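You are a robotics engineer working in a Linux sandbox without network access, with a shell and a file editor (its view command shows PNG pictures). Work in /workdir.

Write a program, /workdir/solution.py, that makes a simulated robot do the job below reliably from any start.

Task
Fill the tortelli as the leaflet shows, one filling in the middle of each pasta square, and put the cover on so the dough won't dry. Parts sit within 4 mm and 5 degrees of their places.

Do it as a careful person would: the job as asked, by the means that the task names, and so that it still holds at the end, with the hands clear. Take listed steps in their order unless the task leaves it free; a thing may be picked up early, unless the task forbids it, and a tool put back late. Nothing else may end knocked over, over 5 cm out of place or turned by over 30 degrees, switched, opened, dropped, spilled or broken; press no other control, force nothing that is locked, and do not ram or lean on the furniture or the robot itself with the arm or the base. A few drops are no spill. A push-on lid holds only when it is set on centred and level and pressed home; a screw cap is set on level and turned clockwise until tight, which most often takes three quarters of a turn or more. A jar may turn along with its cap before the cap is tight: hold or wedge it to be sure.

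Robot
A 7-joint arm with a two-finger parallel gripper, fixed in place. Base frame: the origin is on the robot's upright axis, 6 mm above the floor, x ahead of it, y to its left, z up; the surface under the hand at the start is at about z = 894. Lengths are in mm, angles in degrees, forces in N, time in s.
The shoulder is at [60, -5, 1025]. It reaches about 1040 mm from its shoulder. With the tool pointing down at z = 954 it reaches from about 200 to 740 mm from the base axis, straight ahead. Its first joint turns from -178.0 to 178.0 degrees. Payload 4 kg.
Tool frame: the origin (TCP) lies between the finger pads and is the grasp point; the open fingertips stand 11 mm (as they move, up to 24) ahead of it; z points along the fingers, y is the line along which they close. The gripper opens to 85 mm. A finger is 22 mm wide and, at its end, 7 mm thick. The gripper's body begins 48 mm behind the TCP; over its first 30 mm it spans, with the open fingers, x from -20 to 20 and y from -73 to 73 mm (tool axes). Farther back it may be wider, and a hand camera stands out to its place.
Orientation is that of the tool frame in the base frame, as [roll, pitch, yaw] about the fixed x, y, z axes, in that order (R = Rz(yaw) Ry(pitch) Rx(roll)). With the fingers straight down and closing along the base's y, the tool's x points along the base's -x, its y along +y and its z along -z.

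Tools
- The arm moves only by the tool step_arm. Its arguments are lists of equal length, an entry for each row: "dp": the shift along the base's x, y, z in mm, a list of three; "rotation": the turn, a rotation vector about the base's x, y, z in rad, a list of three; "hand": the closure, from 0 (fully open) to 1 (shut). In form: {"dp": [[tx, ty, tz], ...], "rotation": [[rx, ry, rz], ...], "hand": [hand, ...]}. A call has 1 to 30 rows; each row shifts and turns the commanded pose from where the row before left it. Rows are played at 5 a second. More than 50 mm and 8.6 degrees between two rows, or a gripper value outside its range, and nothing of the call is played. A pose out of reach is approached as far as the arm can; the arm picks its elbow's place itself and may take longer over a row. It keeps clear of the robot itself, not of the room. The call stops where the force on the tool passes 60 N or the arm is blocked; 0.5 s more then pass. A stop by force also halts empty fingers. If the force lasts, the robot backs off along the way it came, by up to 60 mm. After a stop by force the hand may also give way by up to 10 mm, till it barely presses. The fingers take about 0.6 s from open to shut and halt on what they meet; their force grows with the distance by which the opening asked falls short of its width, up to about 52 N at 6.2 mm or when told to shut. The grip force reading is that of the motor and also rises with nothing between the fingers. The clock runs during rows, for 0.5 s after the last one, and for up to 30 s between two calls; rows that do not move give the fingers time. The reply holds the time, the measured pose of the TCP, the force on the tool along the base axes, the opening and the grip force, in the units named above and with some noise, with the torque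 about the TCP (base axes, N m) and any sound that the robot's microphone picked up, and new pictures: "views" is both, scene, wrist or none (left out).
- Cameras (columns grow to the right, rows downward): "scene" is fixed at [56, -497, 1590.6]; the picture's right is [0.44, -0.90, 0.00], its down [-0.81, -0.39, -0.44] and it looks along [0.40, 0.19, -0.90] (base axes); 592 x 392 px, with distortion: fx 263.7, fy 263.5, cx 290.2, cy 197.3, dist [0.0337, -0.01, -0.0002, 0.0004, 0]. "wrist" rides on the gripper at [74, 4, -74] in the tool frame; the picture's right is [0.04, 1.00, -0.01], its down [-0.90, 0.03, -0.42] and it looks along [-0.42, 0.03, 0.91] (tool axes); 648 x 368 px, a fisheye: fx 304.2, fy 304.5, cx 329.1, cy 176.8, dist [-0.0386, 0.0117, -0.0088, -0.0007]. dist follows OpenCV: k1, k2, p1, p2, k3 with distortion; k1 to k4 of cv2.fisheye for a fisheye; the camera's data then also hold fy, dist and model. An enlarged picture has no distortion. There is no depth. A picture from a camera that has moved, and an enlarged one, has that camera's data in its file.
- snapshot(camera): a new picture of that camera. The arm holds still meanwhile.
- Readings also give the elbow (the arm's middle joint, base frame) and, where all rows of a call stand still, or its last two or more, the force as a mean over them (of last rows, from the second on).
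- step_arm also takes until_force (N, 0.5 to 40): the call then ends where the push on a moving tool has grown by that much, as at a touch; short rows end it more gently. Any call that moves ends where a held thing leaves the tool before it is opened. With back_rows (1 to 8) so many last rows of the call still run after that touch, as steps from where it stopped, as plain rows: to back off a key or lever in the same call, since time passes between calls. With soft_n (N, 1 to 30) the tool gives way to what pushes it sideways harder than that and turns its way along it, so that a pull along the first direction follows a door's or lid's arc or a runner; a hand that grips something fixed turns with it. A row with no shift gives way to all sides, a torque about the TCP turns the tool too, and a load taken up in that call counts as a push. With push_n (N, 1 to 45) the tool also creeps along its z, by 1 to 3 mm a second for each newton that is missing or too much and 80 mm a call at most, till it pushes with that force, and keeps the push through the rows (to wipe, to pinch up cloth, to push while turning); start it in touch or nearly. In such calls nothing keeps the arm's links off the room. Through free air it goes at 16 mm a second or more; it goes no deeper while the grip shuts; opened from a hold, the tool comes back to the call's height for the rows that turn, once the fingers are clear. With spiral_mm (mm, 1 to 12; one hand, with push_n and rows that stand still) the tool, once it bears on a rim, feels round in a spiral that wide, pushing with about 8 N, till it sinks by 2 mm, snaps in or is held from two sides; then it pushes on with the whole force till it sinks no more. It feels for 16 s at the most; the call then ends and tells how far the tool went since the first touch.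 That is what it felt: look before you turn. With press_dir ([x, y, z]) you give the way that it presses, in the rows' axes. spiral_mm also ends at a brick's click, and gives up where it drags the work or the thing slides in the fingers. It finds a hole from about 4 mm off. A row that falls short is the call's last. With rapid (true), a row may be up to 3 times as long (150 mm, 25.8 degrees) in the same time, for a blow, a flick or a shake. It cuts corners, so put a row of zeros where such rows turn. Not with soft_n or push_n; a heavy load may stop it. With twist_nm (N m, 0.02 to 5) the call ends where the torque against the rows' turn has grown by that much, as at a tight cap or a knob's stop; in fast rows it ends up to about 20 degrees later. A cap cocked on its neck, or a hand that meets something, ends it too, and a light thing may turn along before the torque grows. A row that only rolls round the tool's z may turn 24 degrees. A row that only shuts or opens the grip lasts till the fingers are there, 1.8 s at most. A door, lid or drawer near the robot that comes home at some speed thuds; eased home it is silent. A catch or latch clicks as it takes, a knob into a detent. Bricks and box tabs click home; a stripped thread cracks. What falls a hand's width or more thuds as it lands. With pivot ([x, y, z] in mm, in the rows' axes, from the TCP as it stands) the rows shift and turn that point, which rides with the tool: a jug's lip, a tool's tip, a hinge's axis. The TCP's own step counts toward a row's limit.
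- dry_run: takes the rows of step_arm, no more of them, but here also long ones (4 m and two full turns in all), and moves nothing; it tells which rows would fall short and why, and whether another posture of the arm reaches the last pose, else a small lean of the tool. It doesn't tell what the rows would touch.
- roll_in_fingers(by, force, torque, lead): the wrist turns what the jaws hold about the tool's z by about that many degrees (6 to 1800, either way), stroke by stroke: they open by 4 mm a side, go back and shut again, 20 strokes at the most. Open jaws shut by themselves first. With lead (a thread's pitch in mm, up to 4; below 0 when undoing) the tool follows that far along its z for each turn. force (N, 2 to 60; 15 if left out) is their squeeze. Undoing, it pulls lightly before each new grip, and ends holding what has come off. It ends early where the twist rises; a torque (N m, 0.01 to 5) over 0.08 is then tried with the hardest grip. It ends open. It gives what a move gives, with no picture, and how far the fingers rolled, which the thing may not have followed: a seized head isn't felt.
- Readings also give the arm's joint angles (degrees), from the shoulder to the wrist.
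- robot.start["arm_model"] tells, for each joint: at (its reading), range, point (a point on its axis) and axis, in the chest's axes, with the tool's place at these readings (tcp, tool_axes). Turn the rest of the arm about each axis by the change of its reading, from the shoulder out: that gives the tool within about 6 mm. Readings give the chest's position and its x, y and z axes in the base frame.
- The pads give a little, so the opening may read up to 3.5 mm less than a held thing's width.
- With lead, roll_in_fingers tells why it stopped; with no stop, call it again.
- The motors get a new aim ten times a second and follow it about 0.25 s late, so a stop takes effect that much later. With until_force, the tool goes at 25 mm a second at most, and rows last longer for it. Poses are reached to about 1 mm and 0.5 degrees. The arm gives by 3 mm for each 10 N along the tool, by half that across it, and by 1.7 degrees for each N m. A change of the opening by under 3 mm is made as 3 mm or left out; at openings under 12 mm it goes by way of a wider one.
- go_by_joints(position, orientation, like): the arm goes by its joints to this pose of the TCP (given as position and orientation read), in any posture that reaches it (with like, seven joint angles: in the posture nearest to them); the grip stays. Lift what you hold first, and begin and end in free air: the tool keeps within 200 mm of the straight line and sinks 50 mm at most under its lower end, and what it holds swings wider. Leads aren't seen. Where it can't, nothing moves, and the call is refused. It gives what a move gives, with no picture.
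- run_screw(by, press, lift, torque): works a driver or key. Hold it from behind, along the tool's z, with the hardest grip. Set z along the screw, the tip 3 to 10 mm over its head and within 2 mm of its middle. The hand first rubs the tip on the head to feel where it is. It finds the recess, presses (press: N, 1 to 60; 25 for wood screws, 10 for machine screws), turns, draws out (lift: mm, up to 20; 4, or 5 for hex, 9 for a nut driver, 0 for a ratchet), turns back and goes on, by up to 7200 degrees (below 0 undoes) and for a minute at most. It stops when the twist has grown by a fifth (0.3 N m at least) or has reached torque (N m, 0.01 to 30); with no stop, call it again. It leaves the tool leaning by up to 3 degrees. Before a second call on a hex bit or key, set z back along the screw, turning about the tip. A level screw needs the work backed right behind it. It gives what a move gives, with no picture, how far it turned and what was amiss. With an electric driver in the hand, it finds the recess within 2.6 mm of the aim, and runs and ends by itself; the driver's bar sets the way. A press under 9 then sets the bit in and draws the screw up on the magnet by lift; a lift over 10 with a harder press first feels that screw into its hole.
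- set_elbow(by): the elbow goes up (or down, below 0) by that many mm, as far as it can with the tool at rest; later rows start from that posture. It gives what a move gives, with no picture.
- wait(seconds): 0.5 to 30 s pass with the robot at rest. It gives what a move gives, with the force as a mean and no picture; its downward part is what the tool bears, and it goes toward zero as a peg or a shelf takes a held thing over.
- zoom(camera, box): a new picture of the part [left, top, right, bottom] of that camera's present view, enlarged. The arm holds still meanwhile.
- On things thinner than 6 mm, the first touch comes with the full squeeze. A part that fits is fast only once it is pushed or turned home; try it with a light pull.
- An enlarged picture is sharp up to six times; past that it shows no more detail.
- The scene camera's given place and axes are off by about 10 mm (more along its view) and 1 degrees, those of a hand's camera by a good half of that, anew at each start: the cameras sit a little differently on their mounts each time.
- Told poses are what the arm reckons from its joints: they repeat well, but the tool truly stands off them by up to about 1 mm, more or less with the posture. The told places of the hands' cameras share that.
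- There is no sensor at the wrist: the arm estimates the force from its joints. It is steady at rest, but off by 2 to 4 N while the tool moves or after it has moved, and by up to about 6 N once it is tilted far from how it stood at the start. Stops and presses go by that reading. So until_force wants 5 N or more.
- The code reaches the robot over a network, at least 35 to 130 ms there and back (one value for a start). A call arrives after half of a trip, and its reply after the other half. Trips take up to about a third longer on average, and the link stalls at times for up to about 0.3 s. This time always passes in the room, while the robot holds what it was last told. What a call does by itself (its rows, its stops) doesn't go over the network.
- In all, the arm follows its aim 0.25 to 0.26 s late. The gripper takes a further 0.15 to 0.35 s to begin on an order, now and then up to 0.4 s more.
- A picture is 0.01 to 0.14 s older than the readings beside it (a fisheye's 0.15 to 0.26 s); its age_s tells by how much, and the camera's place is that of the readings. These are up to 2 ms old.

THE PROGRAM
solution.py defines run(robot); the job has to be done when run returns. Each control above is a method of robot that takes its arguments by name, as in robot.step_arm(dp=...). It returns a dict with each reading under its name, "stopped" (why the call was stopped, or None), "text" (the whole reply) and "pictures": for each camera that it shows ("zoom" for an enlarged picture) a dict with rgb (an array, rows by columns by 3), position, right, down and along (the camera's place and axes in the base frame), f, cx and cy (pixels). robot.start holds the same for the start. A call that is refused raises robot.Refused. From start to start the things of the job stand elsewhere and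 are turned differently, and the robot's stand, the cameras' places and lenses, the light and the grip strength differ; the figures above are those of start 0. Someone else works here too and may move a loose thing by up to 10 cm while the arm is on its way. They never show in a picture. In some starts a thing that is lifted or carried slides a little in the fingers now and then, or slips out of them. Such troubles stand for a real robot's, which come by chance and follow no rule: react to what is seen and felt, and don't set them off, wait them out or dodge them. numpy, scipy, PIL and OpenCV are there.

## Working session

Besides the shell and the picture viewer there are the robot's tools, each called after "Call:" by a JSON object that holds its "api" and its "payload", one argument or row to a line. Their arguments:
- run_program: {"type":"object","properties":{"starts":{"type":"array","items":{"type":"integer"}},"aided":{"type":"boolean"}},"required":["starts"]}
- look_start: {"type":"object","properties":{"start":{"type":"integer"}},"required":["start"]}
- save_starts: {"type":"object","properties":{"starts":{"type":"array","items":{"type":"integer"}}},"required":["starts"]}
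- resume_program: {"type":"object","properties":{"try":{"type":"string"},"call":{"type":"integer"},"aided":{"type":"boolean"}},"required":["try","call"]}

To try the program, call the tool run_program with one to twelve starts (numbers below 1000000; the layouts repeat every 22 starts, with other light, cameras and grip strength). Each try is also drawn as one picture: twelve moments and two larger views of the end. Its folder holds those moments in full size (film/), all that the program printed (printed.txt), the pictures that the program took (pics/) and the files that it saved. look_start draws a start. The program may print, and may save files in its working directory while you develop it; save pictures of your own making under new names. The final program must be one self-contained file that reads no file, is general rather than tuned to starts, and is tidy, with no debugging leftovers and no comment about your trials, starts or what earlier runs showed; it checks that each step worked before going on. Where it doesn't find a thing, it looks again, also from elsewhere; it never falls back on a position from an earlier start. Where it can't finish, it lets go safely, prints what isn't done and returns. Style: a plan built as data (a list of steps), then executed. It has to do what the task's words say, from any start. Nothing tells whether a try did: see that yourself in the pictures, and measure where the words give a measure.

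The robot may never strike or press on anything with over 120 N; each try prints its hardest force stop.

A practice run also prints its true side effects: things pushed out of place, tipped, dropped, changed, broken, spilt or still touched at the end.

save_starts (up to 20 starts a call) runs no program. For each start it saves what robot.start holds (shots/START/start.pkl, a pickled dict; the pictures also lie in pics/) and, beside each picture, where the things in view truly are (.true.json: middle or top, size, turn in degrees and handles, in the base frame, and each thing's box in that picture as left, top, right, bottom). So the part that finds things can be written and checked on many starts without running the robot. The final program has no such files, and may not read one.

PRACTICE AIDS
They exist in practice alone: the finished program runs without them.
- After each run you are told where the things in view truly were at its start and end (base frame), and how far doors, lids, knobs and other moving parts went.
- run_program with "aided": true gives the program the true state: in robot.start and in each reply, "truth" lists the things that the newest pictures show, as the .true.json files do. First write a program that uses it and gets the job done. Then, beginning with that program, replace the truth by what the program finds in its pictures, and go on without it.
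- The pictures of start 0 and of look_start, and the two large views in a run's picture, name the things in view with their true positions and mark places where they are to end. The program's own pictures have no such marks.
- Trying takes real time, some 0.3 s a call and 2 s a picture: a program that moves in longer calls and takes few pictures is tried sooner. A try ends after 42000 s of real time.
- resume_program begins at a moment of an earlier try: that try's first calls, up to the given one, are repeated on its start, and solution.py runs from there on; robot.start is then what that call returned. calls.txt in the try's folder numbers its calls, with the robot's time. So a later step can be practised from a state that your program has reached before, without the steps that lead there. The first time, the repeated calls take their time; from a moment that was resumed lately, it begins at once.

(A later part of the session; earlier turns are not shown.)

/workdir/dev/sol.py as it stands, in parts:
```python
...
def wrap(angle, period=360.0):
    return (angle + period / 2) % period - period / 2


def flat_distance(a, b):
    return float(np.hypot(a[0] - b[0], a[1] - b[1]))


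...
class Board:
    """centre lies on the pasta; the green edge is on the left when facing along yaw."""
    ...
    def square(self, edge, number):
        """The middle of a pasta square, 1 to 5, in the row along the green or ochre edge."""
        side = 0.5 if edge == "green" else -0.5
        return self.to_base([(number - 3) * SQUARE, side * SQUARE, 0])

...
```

Call:
{"api": "run_program", "payload": {
  "starts": [157,158,159,160,161,162,163,164,165,166,167]
}}

```text
start 157: the program ran to its end; ended at 320 s after 240 calls; force stops 0; side effects: none; picture: runs/034_start157/film.png
truly, at the start (base frame, mm): lined tortelli board middle [568.0, -424.0, 898.0], turned -69.0 degrees; frozen spinach filling middle [489.0, -84.0, 907.0], turned -19.0 degrees; frozen spinach filling middle [497.0, -27.0, 907.0], turned 134.0 degrees; frozen spinach filling middle [554.0, -45.0, 907.0], turned 175.0 degrees; frozen spinach filling middle [729.0, -114.0, 907.0], turned 23.0 degrees; frozen spinach filling middle [699.0, -185.0, 907.0], turned 40.0 degrees; frozen chickpea filling middle [547.0, -102.0, 907.0], turned -119.0 degrees; frozen chickpea filling middle [586.0, -129.0, 907.0], turned 135.0 degrees; frozen chickpea filling middle [623.0, -81.0, 907.0], turned -50.0 degrees; frozen chickpea filling middle [641.0, -148.0, 907.0], turned 152.0 degrees; frozen chickpea filling middle [680.0, -111.0, 907.0], turned -91.0 degrees; clear pasta cover middle [693.0, -746.0, 924.0], turned -6.0 degrees; black top knob middle [463.0, 87.0, 905.0], turned -111.0 degrees; filling tray middle [606.0, -104.0, 898.0], turned -108.0 degrees; thumb nut middle [573.0, 97.0, 900.0], turned -52.0 degrees; thumb nut middle [546.0, 154.0, 900.0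], turned -95.0 degrees
truly, at the end (base frame, mm): lined tortelli board middle [568.0, -424.0, 898.0], turned -69.0 degrees; frozen spinach filling middle [513.0, -373.0, 910.0], turned -48.0 degrees; frozen spinach filling middle [489.0, -311.0, 910.0], turned 106.0 degrees; frozen spinach filling middle [537.0, -435.0, 910.0], turned 153.0 degrees; frozen spinach filling middle [584.0, -558.0, 910.0], turned -14.0 degrees; frozen spinach filling middle [561.0, -498.0, 910.0], turned -63.0 degrees; frozen chickpea filling middle [550.0, -287.0, 910.0], turned -137.0 degrees; frozen chickpea filling middle [574.0, -349.0, 910.0], turned 114.0 degrees; frozen chickpea filling middle [599.0, -411.0, 910.0], turned -80.0 degrees; frozen chickpea filling middle [622.0, -473.0, 910.0], turned 126.0 degrees; frozen chickpea filling middle [644.0, -534.0, 910.0], turned -122.0 degrees; clear pasta cover middle [568.0, -424.0, 930.0], turned -69.0 degrees; filling tray middle [606.0, -104.0, 898.0], turned -108.0 degrees; tortelli leaflet middle [835.0, -444.0, 1016.0], turned -91.0 degrees
Done: the tortelli are filled and covered.

start 158: the program ran to its end; ended at 380 s after 310 calls; force stops 0; side effects: none; picture: runs/034_start158/film.png
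truly, at the start (base frame, mm): lined tortelli board middle [507.0, -418.0, 912.0], turned -22.0 degrees; frozen chickpea filling middle [629.0, -45.0, 920.0], turned 143.0 degrees; frozen chickpea filling middle [565.0, -153.0, 920.0], turned -72.0 degrees; frozen chickpea filling middle [729.0, -126.0, 920.0], turned 48.0 degrees; frozen chickpea filling middle [679.0, -50.0, 920.0], turned 85.0 degrees; frozen chickpea filling middle [627.0, -115.0, 920.0], turned 66.0 degrees; frozen spinach filling middle [529.0, -122.0, 920.0], turned -147.0 degrees; frozen spinach filling middle [563.0, -89.0, 920.0], turned 68.0 degrees; frozen spinach filling middle [677.0, -129.0, 920.0], turned -129.0 degrees; frozen spinach filling middle [743.0, -78.0, 920.0], turned -143.0 degrees; frozen spinach filling middle [508.0, -82.0, 920.0], turned 7.0 degrees; clear pasta cover middle [553.0, -686.0, 939.0], turned 2.0 degrees; black top knob middle [553.0, 15.0, 917.0], turned -149.0 degrees; filling tray middle [631.0, -101.0, 910.0], turned -87.0 degrees; thumb nut middle [579.0, 158.0, 912.0], turned -145.0 degrees; wooden cross handle middle [638.0, 93.0, 913.0], turned -135.0 degrees
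truly, at the end (base frame, mm): lined tortelli board middle [507.0, -418.0, 912.0], turned -22.0 degrees; frozen chickpea filling middle [430.0, -424.0, 923.0], turned 169.0 degrees; frozen chickpea filling middle [366.0, -396.0, 923.0], turned -68.0 degrees; frozen chickpea filling middle [622.0, -503.0, 923.0], turned 16.0 degrees; frozen chickpea filling middle [495.0, -450.0, 923.0], turned 38.0 degrees; frozen chickpea filling middle [557.0, -474.0, 923.0], turned 33.0 degrees; frozen spinach filling middle [456.0, -360.0, 923.0], turned -176.0 degrees; frozen spinach filling middle [520.0, -386.0, 923.0], turned 37.0 degrees; frozen spinach filling middle [584.0, -413.0, 923.0], turned -155.0 degrees; frozen spinach filling middle [647.0, -439.0, 923.0], turned -172.0 degrees; frozen spinach filling middle [392.0, -333.0, 923.0], turned -28.0 degrees; clear pasta cover middle [508.0, -418.0, 945.0], turned -23.0 degrees; filling tray middle [631.0, -101.0, 910.0], turned -87.0 degrees
Done: the tortelli are filled and covered.

start 159: the program ran to its end; ended at 332 s after 256 calls; force stops 0; side effects: none; picture: runs/034_start159/film.png
truly, at the start (base frame, mm): lined tortelli board middle [516.0, -335.0, 904.0], turned -82.0 degrees; frozen spinach filling middle [649.0, 49.0, 913.0], turned 131.0 degrees; frozen spinach filling middle [513.0, -65.0, 913.0], turned -10.0 degrees; frozen spinach filling middle [574.0, -36.0, 913.0], turned -11.0 degrees; frozen spinach filling middle [603.0, 33.0, 913.0], turned -139.0 degrees; frozen spinach filling middle [658.0, 4.0, 913.0], turned 74.0 degrees; frozen chickpea filling middle [423.0, -9.0, 913.0], turned 65.0 degrees; frozen chickpea filling middle [514.0, 2.0, 913.0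], turned -27.0 degrees; frozen chickpea filling middle [560.0, 30.0, 913.0], turned 151.0 degrees; frozen chickpea filling middle [617.0, -19.0, 913.0], turned -15.0 degrees; frozen chickpea filling middle [460.0, -84.0, 913.0], turned -147.0 degrees; clear pasta cover middle [691.0, -664.0, 931.0], turned 24.0 degrees; black top knob middle [474.0, 151.0, 911.0], turned -44.0 degrees; thumb nut middle [464.0, 222.0, 904.0], turned -39.0 degrees; wooden cross handle middle [574.0, 229.0, 905.0], turned -73.0 degrees; filling tray middle [561.0, -3.0, 903.0], turned -69.0 degrees
truly, at the end (base frame, mm): lined tortelli board middle [516.0, -335.0, 904.0], turned -82.0 degrees; frozen spinach filling middle [501.0, -475.0, 916.0], turned 115.0 degrees; frozen spinach filling middle [464.0, -203.0, 916.0], turned -29.0 degrees; frozen spinach filling middle [473.0, -271.0, 916.0], turned -41.0 degrees; frozen spinach filling middle [482.0, -339.0, 916.0], turned 180.0 degrees; frozen spinach filling middle [491.0, -408.0, 916.0], turned 45.0 degrees; frozen chickpea filling middle [529.0, -193.0, 916.0], turned 28.0 degrees; frozen chickpea filling middle [549.0, -330.0, 916.0], turned -60.0 degrees; frozen chickpea filling middle [558.0, -398.0, 916.0], turned 109.0 degrees; frozen chickpea filling middle [568.0, -466.0, 916.0], turned -57.0 degrees; frozen chickpea filling middle [540.0, -261.0, 916.0], turned -179.0 degrees; clear pasta cover middle [515.0, -336.0, 938.0], turned 98.0 degrees; tortelli leaflet middle [862.0, -267.0, 1034.0], turned -86.0 degrees; filling tray middle [561.0, -3.0, 903.0], turned -69.0 degrees
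Done: the tortelli are filled and covered.

start 160: the program ran to its end; ended at 381 s after 288 calls; force stops 0; side effects: none; picture: runs/034_start160/film.png
truly, at the start (base frame, mm): lined tortelli board middle [553.0, -384.0, 906.0], turned 15.0 degrees; frozen chickpea filling middle [475.0, -21.0, 914.0], turned -16.0 degrees; frozen chickpea filling middle [548.0, 0.0, 914.0], turned 49.0 degrees; frozen chickpea filling middle [623.0, -74.0, 914.0], turned -18.0 degrees; frozen chickpea filling middle [639.0, -32.0, 914.0], turned -6.0 degrees; frozen chickpea filling middle [697.0, -32.0, 914.0], turned 89.0 degrees; frozen spinach filling middle [578.0, -79.0, 914.0], turned -179.0 degrees; frozen spinach filling middle [468.0, 41.0, 914.0], turned 66.0 degrees; frozen spinach filling middle [600.0, -1.0, 914.0], turned -11.0 degrees; frozen spinach filling middle [519.0, -59.0, 914.0], turned -161.0 degrees; frozen spinach filling middle [659.0, -105.0, 914.0], turned -35.0 degrees; clear pasta cover middle [660.0, -645.0, 933.0], turned -9.0 degrees; filling tray middle [579.0, -30.0, 904.0], turned -103.0 degrees; black top knob middle [561.0, 156.0, 912.0], turned -126.0 degrees; thumb nut middle [542.0, 234.0, 906.0], turned -114.0 degrees
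truly, at the end (base frame, mm): lined tortelli board middle [553.0, -384.0, 906.0], turned 15.0 degrees; frozen chickpea filling middle [428.0, -452.0, 917.0], turned -65.0 degrees; frozen chickpea filling middle [494.0, -435.0, 917.0], turned 4.0 degrees; frozen chickpea filling middle [562.0, -416.0, 917.0], turned -51.0 degrees; frozen chickpea filling middle [629.0, -400.0, 917.0], turned -63.0 degrees; frozen chickpea filling middle [696.0, -382.0, 917.0], turned 61.0 degrees; frozen spinach filling middle [544.0, -351.0, 917.0], turned 89.0 degrees; frozen spinach filling middle [410.0, -387.0, 917.0], turned 28.0 degrees; frozen spinach filling middle [678.0, -315.0, 917.0], turned -39.0 degrees; frozen spinach filling middle [477.0, -368.0, 917.0], turned 115.0 degrees; frozen spinach filling middle [611.0, -333.0, 917.0], turned -139.0 degrees; clear pasta cover middle [553.0, -385.0, 939.0], turned 15.0 degrees; filling tray middle [579.0, -30.0, 904.0], turned -103.0 degrees
Done: the tortelli are filled and covered.

start 161: the program ran to its end; ended at 360 s after 276 calls; force stops 0; side effects: none; picture: runs/034_start161/film.png
truly, at the start (base frame, mm): lined tortelli board middle [475.0, -385.0, 904.0], turned 152.0 degrees; frozen chickpea filling middle [450.0, -21.0, 912.0], turned -133.0 degrees; frozen chickpea filling middle [548.0, -135.0, 912.0], turned -109.0 degrees; frozen chickpea filling middle [653.0, -171.0, 912.0], turned 37.0 degrees; frozen chickpea filling middle [617.0, -99.0, 912.0], turned 131.0 degrees; frozen chickpea filling middle [437.0, -90.0, 912.0], turned 8.0 degrees; frozen spinach filling middle [570.0, -69.0, 912.0], turned -123.0 degrees; frozen spinach filling middle [485.0, -123.0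, 912.0], turned -46.0 degrees; frozen spinach filling middle [526.0, -50.0, 912.0], turned -81.0 degrees; frozen spinach filling middle [606.0, -150.0, 912.0], turned 176.0 degrees; frozen spinach filling middle [667.0, -103.0, 912.0], turned 79.0 degrees; clear pasta cover middle [719.0, -753.0, 931.0], turned -7.0 degrees; filling tray middle [555.0, -93.0, 902.0], turned -103.0 degrees; black top knob middle [513.0, 78.0, 910.0], turned -112.0 degrees; thumb nut middle [566.0, 127.0, 905.0], turned -127.0 degrees; thumb nut middle [496.0, 199.0, 905.0], turned -128.0 degrees
truly, at the end (base frame, mm): lined tortelli board middle [475.0, -385.0, 904.0], turned 152.0 degrees; frozen chickpea filling middle [430.0, -323.0, 916.0], turned -161.0 degrees; frozen chickpea filling middle [551.0, -386.0, 916.0], turned -134.0 degrees; frozen chickpea filling middle [370.0, -292.0, 916.0], turned -65.0 degrees; frozen chickpea filling middle [611.0, -418.0, 916.0], turned 103.0 degrees; frozen chickpea filling middle [489.0, -354.0, 916.0], turned -20.0 degrees; frozen spinach filling middle [460.0, -415.0, 916.0], turned -162.0 degrees; frozen spinach filling middle [338.0, -352.0, 916.0], turned -131.0 degrees; frozen spinach filling middle [399.0, -384.0, 916.0], turned -143.0 degrees; frozen spinach filling middle [520.0, -447.0, 916.0], turned 149.0 degrees; frozen spinach filling middle [580.0, -478.0, 916.0], turned 46.0 degrees; clear pasta cover middle [474.0, -386.0, 937.0], turned -27.0 degrees; filling tray middle [555.0, -93.0, 902.0], turned -103.0 degrees; tortelli leaflet middle [817.0, -435.0, 1034.0], turned -91.0 degrees
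Done: the tortelli are filled and covered.

start 162: the program ran to its end; ended at 343 s after 245 calls; force stops 0; side effects: none; picture: runs/034_start162/film.png
truly, at the start (base frame, mm): lined tortelli board middle [429.0, -349.0, 901.0], turned 38.0 degrees; frozen chickpea filling middle [707.0, -49.0, 909.0], turned 74.0 degrees; frozen chickpea filling middle [523.0, 19.0, 909.0], turned 26.0 degrees; frozen chickpea filling middle [640.0, -6.0, 909.0], turned 14.0 degrees; frozen chickpea filling middle [551.0, -75.0, 909.0], turned 36.0 degrees; frozen chickpea filling middle [765.0, 6.0, 909.0], turned -128.0 degrees; frozen spinach filling middle [714.0, 16.0, 909.0], turned -154.0 degrees; frozen spinach filling middle [602.0, -72.0, 909.0], turned 41.0 degrees; frozen spinach filling middle [652.0, -79.0, 909.0], turned 119.0 degrees; frozen spinach filling middle [576.0, -4.0, 909.0], turned -6.0 degrees; frozen spinach filling middle [752.0, -46.0, 909.0], turned -98.0 degrees; clear pasta cover middle [707.0, -711.0, 926.0], turned -6.0 degrees; thumb nut middle [498.0, 156.0, 903.0], turned -104.0 degrees; thumb nut middle [502.0, 230.0, 903.0], turned -150.0 degrees; black top knob middle [516.0, 93.0, 907.0], turned -126.0 degrees; wooden cross handle middle [570.0, 196.0, 902.0], turned -75.0 degrees
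truly, at the end (base frame, mm): lined tortelli board middle [430.0, -349.0, 901.0], turned 37.0 degrees; frozen chickpea filling middle [448.0, -374.0, 912.0], turned 37.0 degrees; frozen chickpea filling middle [397.0, -412.0, 912.0], turned 8.0 degrees; frozen chickpea filling middle [499.0, -335.0, 912.0], turned -68.0 degrees; frozen chickpea filling middle [349.0, -450.0, 912.0], turned -88.0 degrees; frozen chickpea filling middle [548.0, -297.0, 912.0], turned -161.0 degrees; frozen spinach filling middle [460.0, -287.0, 912.0], turned -126.0 degrees; frozen spinach filling middle [410.0, -324.0, 912.0], turned 1.0 degrees; frozen spinach filling middle [311.0, -401.0, 912.0], turned -7.0 degrees; frozen spinach filling middle [360.0, -362.0, 912.0], turned -55.0 degrees; frozen spinach filling middle [511.0, -248.0, 912.0], turned -124.0 degrees; clear pasta cover middle [430.0, -350.0, 931.0], turned 37.0 degrees; tortelli leaflet middle [814.0, -388.0, 1025.0], turned -90.0 degrees
Done: the tortelli are filled and covered.

start 163: the program ran to its end; ended at 418 s after 337 calls; force stops 0; side effects: none; picture: runs/034_start163/film.png
truly, at the start (base frame, mm): lined tortelli board middle [538.0, -250.0, 916.0], turned 171.0 degrees; frozen spinach filling middle [636.0, -63.0, 924.0], turned 39.0 degrees; frozen spinach filling middle [503.0, -8.0, 924.0], turned 13.0 degrees; frozen spinach filling middle [558.0, -53.0, 924.0], turned 75.0 degrees; frozen spinach filling middle [688.0, 19.0, 924.0], turned -178.0 degrees; frozen spinach filling middle [483.0, 66.0, 924.0], turned -12.0 degrees; frozen chickpea filling middle [678.0, -27.0, 924.0], turned 35.0 degrees; frozen chickpea filling middle [449.0, -27.0, 924.0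], turned 102.0 degrees; frozen chickpea filling middle [579.0, 47.0, 924.0], turned -33.0 degrees; frozen chickpea filling middle [645.0, 9.0, 924.0], turned -43.0 degrees; frozen chickpea filling middle [539.0, 33.0, 924.0], turned -74.0 degrees; clear pasta cover middle [689.0, -579.0, 940.0], turned 26.0 degrees; filling tray middle [575.0, -8.0, 916.0], turned -99.0 degrees; black top knob middle [549.0, 176.0, 922.0], turned -123.0 degrees; thumb nut middle [464.0, 212.0, 918.0], turned -87.0 degrees
truly, at the end (base frame, mm): lined tortelli board middle [537.0, -250.0, 916.0], turned 171.0 degrees; frozen spinach filling middle [604.0, -230.0, 927.0], turned -27.0 degrees; frozen spinach filling middle [480.0, -210.0, 927.0], turned -12.0 degrees; frozen spinach filling middle [543.0, -220.0, 927.0], turned -4.0 degrees; frozen spinach filling middle [664.0, -239.0, 927.0], turned 170.0 degrees; frozen spinach filling middle [420.0, -201.0, 927.0], turned -120.0 degrees; frozen chickpea filling middle [655.0, -300.0, 927.0], turned 11.0 degrees; frozen chickpea filling middle [409.0, -261.0, 927.0], turned 69.0 degrees; frozen chickpea filling middle [471.0, -271.0, 927.0], turned 24.0 degrees; frozen chickpea filling middle [594.0, -290.0, 927.0], turned -73.0 degrees; frozen chickpea filling middle [532.0, -280.0, 927.0], turned -108.0 degrees; clear pasta cover middle [537.0, -250.0, 946.0], turned -9.0 degrees; filling tray middle [575.0, -8.0, 916.0], turned -99.0 degrees; tortelli leaflet middle [880.0, -217.0, 1033.0], turned -87.0 degrees
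Done: the tortelli are filled and covered.

start 164: the program ran to its end; ended at 375 s after 269 calls; force stops 0; side effects: none; picture: runs/034_start164/film.png
truly, at the start (base frame, mm): lined tortelli board middle [591.0, -396.0, 912.0], turned -92.0 degrees; frozen chickpea filling middle [438.0, -6.0, 920.0], turned 20.0 degrees; frozen chickpea filling middle [634.0, -89.0, 920.0], turned -137.0 degrees; frozen chickpea filling middle [535.0, -16.0, 920.0], turned 102.0 degrees; frozen chickpea filling middle [538.0, -90.0, 920.0], turned -27.0 degrees; frozen chickpea filling middle [642.0, -9.0, 920.0], turned -115.0 degrees; frozen spinach filling middle [593.0, -1.0, 920.0], turned -134.0 degrees; frozen spinach filling middle [498.0, -72.0, 920.0], turned 31.0 degrees; frozen spinach filling middle [427.0, -77.0, 920.0], turned -26.0 degrees; frozen spinach filling middle [572.0, -68.0, 920.0], turned -175.0 degrees; frozen spinach filling middle [488.0, -17.0, 920.0], turned 54.0 degrees; clear pasta cover middle [566.0, -738.0, 936.0], turned 20.0 degrees; black top knob middle [460.0, 114.0, 920.0], turned -79.0 degrees; filling tray middle [546.0, -47.0, 911.0], turned -100.0 degrees; thumb nut middle [450.0, 172.0, 914.0], turned -101.0 degrees; wooden cross handle middle [567.0, 189.0, 913.0], turned -84.0 degrees
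truly, at the end (base frame, mm): lined tortelli board middle [585.0, -403.0, 912.0], turned -92.0 degrees; frozen chickpea filling middle [559.0, -278.0, 923.0], turned -8.0 degrees; frozen chickpea filling middle [551.0, -523.0, 923.0], turned -175.0 degrees; frozen chickpea filling middle [554.0, -400.0, 923.0], turned 67.0 degrees; frozen chickpea filling middle [557.0, -341.0, 923.0], turned -49.0 degrees; frozen chickpea filling middle [552.0, -463.0, 923.0], turned -61.0 degrees; frozen spinach filling middle [616.0, -404.0, 923.0], turned 177.0 degrees; frozen spinach filling middle [614.0, -464.0, 923.0], turned 3.0 degrees; frozen spinach filling middle [621.0, -280.0, 923.0], turned -90.0 degrees; frozen spinach filling middle [612.0, -526.0, 923.0], turned 150.0 degrees; frozen spinach filling middle [618.0, -342.0, 923.0], turned 25.0 degrees; clear pasta cover middle [584.0, -404.0, 942.0], turned 88.0 degrees; filling tray middle [546.0, -47.0, 911.0], turned -100.0 degrees; tortelli leaflet middle [867.0, -367.0, 1044.0], turned -84.0 degrees
Done: the tortelli are filled and covered.

start 165: the program ran to its end; ended at 342 s after 257 calls; force stops 0; side effects: none; picture: runs/034_start165/film.png
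truly, at the start (base frame, mm): lined tortelli board middle [531.0, -344.0, 904.0], turned 142.0 degrees; frozen chickpea filling middle [652.0, -34.0, 912.0], turned 82.0 degrees; frozen chickpea filling middle [433.0, 29.0, 912.0], turned -3.0 degrees; frozen chickpea filling middle [511.0, -47.0, 912.0], turned 97.0 degrees; frozen chickpea filling middle [555.0, -15.0, 912.0], turned 107.0 degrees; frozen chickpea filling middle [654.0, 12.0, 912.0], turned -13.0 degrees; frozen spinach filling middle [611.0, 19.0, 912.0], turned 86.0 degrees; frozen spinach filling middle [537.0, 30.0, 912.0], turned -45.0 degrees; frozen spinach filling middle [488.0, 29.0, 912.0], turned 139.0 degrees; frozen spinach filling middle [605.0, -40.0, 912.0], turned -54.0 degrees; frozen spinach filling middle [433.0, -41.0, 912.0], turned -81.0 degrees; clear pasta cover middle [709.0, -644.0, 930.0], turned 14.0 degrees; filling tray middle [551.0, 0.0, 903.0], turned -85.0 degrees; black top knob middle [530.0, 129.0, 910.0], turned -73.0 degrees; thumb nut middle [503.0, 202.0, 905.0], turned -80.0 degrees; wooden cross handle middle [597.0, 237.0, 904.0], turned -86.0 degrees
truly, at the end (base frame, mm): lined tortelli board middle [531.0, -344.0, 904.0], turned 142.0 degrees; frozen chickpea filling middle [605.0, -359.0, 915.0], turned -15.0 degrees; frozen chickpea filling middle [446.0, -235.0, 915.0], turned -40.0 degrees; frozen chickpea filling middle [498.0, -276.0, 915.0], turned 64.0 degrees; frozen chickpea filling middle [551.0, -318.0, 915.0], turned 75.0 degrees; frozen chickpea filling middle [656.0, -399.0, 915.0], turned -48.0 degrees; frozen spinach filling middle [614.0, -452.0, 915.0], turned 44.0 degrees; frozen spinach filling middle [563.0, -411.0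, 915.0], turned -87.0 degrees; frozen spinach filling middle [458.0, -328.0, 915.0], turned 116.0 degrees; frozen spinach filling middle [511.0, -370.0, 915.0], turned -165.0 degrees; frozen spinach filling middle [406.0, -288.0, 915.0], turned -115.0 degrees; clear pasta cover middle [532.0, -343.0, 936.0], turned -38.0 degrees
Done: the tortelli are filled and covered.

start 166: the program ran to its end; ended at 372 s after 297 calls; force stops 0; side effects: none; picture: runs/034_start166/film.png
truly, at the start (base frame, mm): lined tortelli board middle [648.0, -136.0, 907.0], turned -92.0 degrees; frozen chickpea filling middle [716.0, 223.0, 915.0], turned 91.0 degrees; frozen chickpea filling middle [577.0, 168.0, 915.0], turned 154.0 degrees; frozen chickpea filling middle [529.0, 154.0, 915.0], turned -47.0 degrees; frozen chickpea filling middle [646.0, 258.0, 915.0], turned 158.0 degrees; frozen chickpea filling middle [662.0, 214.0, 915.0], turned -74.0 degrees; frozen spinach filling middle [609.0, 220.0, 915.0], turned 163.0 degrees; frozen spinach filling middle [686.0, 285.0, 915.0], turned -105.0 degrees; frozen spinach filling middle [622.0, 178.0, 915.0], turned -140.0 degrees; frozen spinach filling middle [488.0, 204.0, 915.0], turned 163.0 degrees; frozen spinach filling middle [552.0, 217.0, 915.0], turned 140.0 degrees; clear pasta cover middle [737.0, -476.0, 933.0], turned 9.0 degrees; black top knob middle [541.0, 377.0, 913.0], turned -144.0 degrees; filling tray middle [618.0, 200.0, 906.0], turned -68.0 degrees; thumb nut middle [602.0, 421.0, 908.0], turned -122.0 degrees
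truly, at the end (base frame, mm): lined tortelli board middle [648.0, -136.0, 907.0], turned -92.0 degrees; frozen chickpea filling middle [610.0, -270.0, 918.0], turned 47.0 degrees; frozen chickpea filling middle [615.0, -67.0, 918.0], turned 128.0 degrees; frozen chickpea filling middle [617.0, -1.0, 918.0], turned -65.0 degrees; frozen chickpea filling middle [613.0, -135.0, 918.0], turned -179.0 degrees; frozen chickpea filling middle [612.0, -203.0, 918.0], turned -113.0 degrees; frozen spinach filling middle [676.0, -270.0, 918.0], turned 81.0 degrees; frozen spinach filling middle [683.0, -70.0, 918.0], turned -55.0 degrees; frozen spinach filling middle [678.0, -203.0, 918.0], turned -176.0 degrees; frozen spinach filling middle [685.0, -3.0, 918.0], turned 82.0 degrees; frozen spinach filling middle [679.0, -137.0, 918.0], turned 145.0 degrees; clear pasta cover middle [648.0, -137.0, 939.0], turned 89.0 degrees; tortelli leaflet middle [886.0, -124.0, 1024.0], turned -91.0 degrees; filling tray middle [618.0, 200.0, 906.0], turned -68.0 degrees
Done: the tortelli are filled and covered.

start 167: the program ran to its end; ended at 334 s after 242 calls; force stops 0; side effects: none; picture: runs/034_start167/film.png
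truly, at the start (base frame, mm): lined tortelli board middle [368.0, -332.0, 914.0], turned 139.0 degrees; frozen spinach filling middle [679.0, -6.0, 923.0], turned -18.0 degrees; frozen spinach filling middle [724.0, -83.0, 923.0], turned 133.0 degrees; frozen spinach filling middle [614.0, -46.0, 923.0], turned 75.0 degrees; frozen spinach filling middle [676.0, -139.0, 923.0], turned 169.0 degrees; frozen spinach filling middle [681.0, -48.0, 923.0], turned 161.0 degrees; frozen chickpea filling middle [628.0, -85.0, 923.0], turned 29.0 degrees; frozen chickpea filling middle [693.0, -196.0, 923.0], turned 24.0 degrees; frozen chickpea filling middle [585.0, 7.0, 923.0], turned -108.0 degrees; frozen chickpea filling middle [646.0, 54.0, 923.0], turned -69.0 degrees; frozen chickpea filling middle [754.0, -151.0, 923.0], turned 119.0 degrees; clear pasta cover middle [289.0, -658.0, 940.0], turned -38.0 degrees; filling tray middle [663.0, -70.0, 914.0], turned -144.0 degrees; black top knob middle [718.0, 110.0, 921.0], turned -147.0 degrees
truly, at the end (base frame, mm): lined tortelli board middle [368.0, -332.0, 914.0], turned 139.0 degrees; frozen spinach filling middle [340.0, -264.0, 925.0], turned -76.0 degrees; frozen spinach filling middle [486.0, -389.0, 925.0], turned 97.0 degrees; frozen spinach filling middle [292.0, -223.0, 925.0], turned 34.0 degrees; frozen spinach filling middle [438.0, -349.0, 925.0], turned 139.0 degrees; frozen spinach filling middle [388.0, -307.0, 925.0], turned 155.0 degrees; frozen chickpea filling middle [396.0, -397.0, 925.0], turned 8.0 degrees; frozen chickpea filling middle [250.0, -272.0, 925.0], turned -70.0 degrees; frozen chickpea filling middle [347.0, -356.0, 925.0], turned -159.0 degrees; frozen chickpea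 filling middle [298.0, -314.0, 925.0], turned -157.0 degrees; frozen chickpea filling middle [444.0, -439.0, 925.0], turned 114.0 degrees; clear pasta cover middle [368.0, -331.0, 945.0], turned -41.0 degrees; tortelli leaflet middle [663.0, -513.0, 1046.0], turned -132.0 degrees
Done: the tortelli are filled and covered.
```

```bash
cd /workdir && cat > dev/fin.py <<'E'
"""Lines: start | board x y z yaw | 5 spinach xy | 5 chickpea xy | cover x y z yaw"""
import sys,json,glob,pickle,numpy as np
sys.path.insert(0,'/workdir/dev')
from sol import *
def size(L):
    for f in glob.glob(f'/workdir/shots/{L}/pics/*.true.json'):
        j=json.load(open(f)); j=j if isinstance(j,list) else j['things']
        for t in j:
            if 'board' in t['name']: return t['size'][0]/390
for line in open(sys.argv[1]):
    s,B,S,K,C=[np.array(p.split(),float) for p in line.split('|')]; s=int(s[0]); sc=size(s%22)
    b=Board(B[:3],B[3],sc); first,second=(K,S) if s%22 in (2,3,5,9,13,17,18,19,20) else (S,K)
    e=[min(flat_distance(p,b.square(edge,n)) for p in P.reshape(5,2)) for P,edge in ((first,'green'),(second,'ochre')) for n in range(1,6)]
    print(s,'fill max %.1f | cover off %.1f turn %.0f height err %.1f'%(max(e),flat_distance(C,B),wrap(C[3]-B[3],180),C[2]-B[2]-33.1*sc))
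E
cat > dev/f034.txt <<'E'
157|568 -424 898 -69|513 -373 489 -311 537 -435 584 -558 561 -498|550 -287 574 -349 599 -411 622 -473 644 -534|568 -424 930 -69
158|507 -418 912 -22|456 -360 520 -386 584 -413 647 -439 392 -333|430 -424 366 -396 622 -503 495 -450 557 -474|508 -418 945 -23
159|516 -335 904 -82|501 -475 464 -203 473 -271 482 -339 491 -408|529 -193 549 -330 558 -398 568 -466 540 -261|515 -336 938 98
160|553 -384 906 15|544 -351 410 -387 678 -315 477 -368 611 -333|428 -452 494 -435 562 -416 629 -400 696 -382|553 -385 939 15
161|475 -385 904 152|460 -415 338 -352 399 -384 520 -447 580 -478|430 -323 551 -386 370 -292 611 -418 489 -354|474 -386 937 -27
162|430 -349 901 37|460 -287 410 -324 311 -401 360 -362 511 -248|448 -374 397 -412 499 -335 349 -450 548 -297|430 -350 931 37
163|537 -250 916 171|604 -230 480 -210 543 -220 664 -239 420 -201|655 -300 409 -261 471 -271 594 -290 532 -280|537 -250 946 -9
164|585 -403 912 -92|616 -404 614 -464 621 -280 612 -526 618 -342|559 -278 551 -523 554 -400 557 -341 552 -463|584 -404 942 88
165|531 -344 904 142|614 -452 563 -411 458 -328 511 -370 406 -288|605 -359 446 -235 498 -276 551 -318 656 -399|532 -343 936 -38
166|648 -136 907 -92|676 -270 683 -70 678 -203 685 -3 679 -137|610 -270 615 -67 617 -1 613 -135 612 -203|648 -137 939 89
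167|368 -332 914 139|340 -264 486 -389 292 -223 438 -349 388 -307|396 -397 250 -272 347 -356 298 -314 444 -439|368 -331 945 -41
E
python dev/fin.py dev/f034.txt; sed -n '30,33p' runs/034_start163/calls.txt | cut -c1-260; grep -c -i "left the tool" runs/034*/calls.txt runs/031_start135/calls.txt | cut -c10-
```

```text
157 fill max 2.7 | cover off 0.0 turn 0 height err 0.1
158 fill max 2.5 | cover off 1.0 turn -1 height err -0.3
159 fill max 2.3 | cover off 1.4 turn 0 height err 0.7
160 fill max 1.4 | cover off 1.0 turn 0 height err -0.5
161 fill max 2.2 | cover off 1.4 turn 1 height err -0.1
162 fill max 1.9 | cover off 1.0 turn 0 height err -0.4
163 fill max 1.3 | cover off 0.0 turn 0 height err -0.0
164 fill max 2.6 | cover off 1.4 turn 0 height err 0.5
165 fill max 1.5 | cover off 1.4 turn 0 height err -0.2
166 fill max 2.6 | cover off 1.0 turn 1 height err -0.6
167 fill max 2.9 | cover off 1.0 turn 0 height err -0.1
30 43.6 s step_arm
31 45.0 s step_arm
32 46.1 s step_arm
33 47.2 s step_arm
start157/calls.txt:0
start158/calls.txt:0
start159/calls.txt:0
start160/calls.txt:0
start161/calls.txt:0
start162/calls.txt:0
start163/calls.txt:0
start164/calls.txt:0
start165/calls.txt:0
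start166/calls.txt:0
start167/calls.txt:0
start135/calls.txt:0
```

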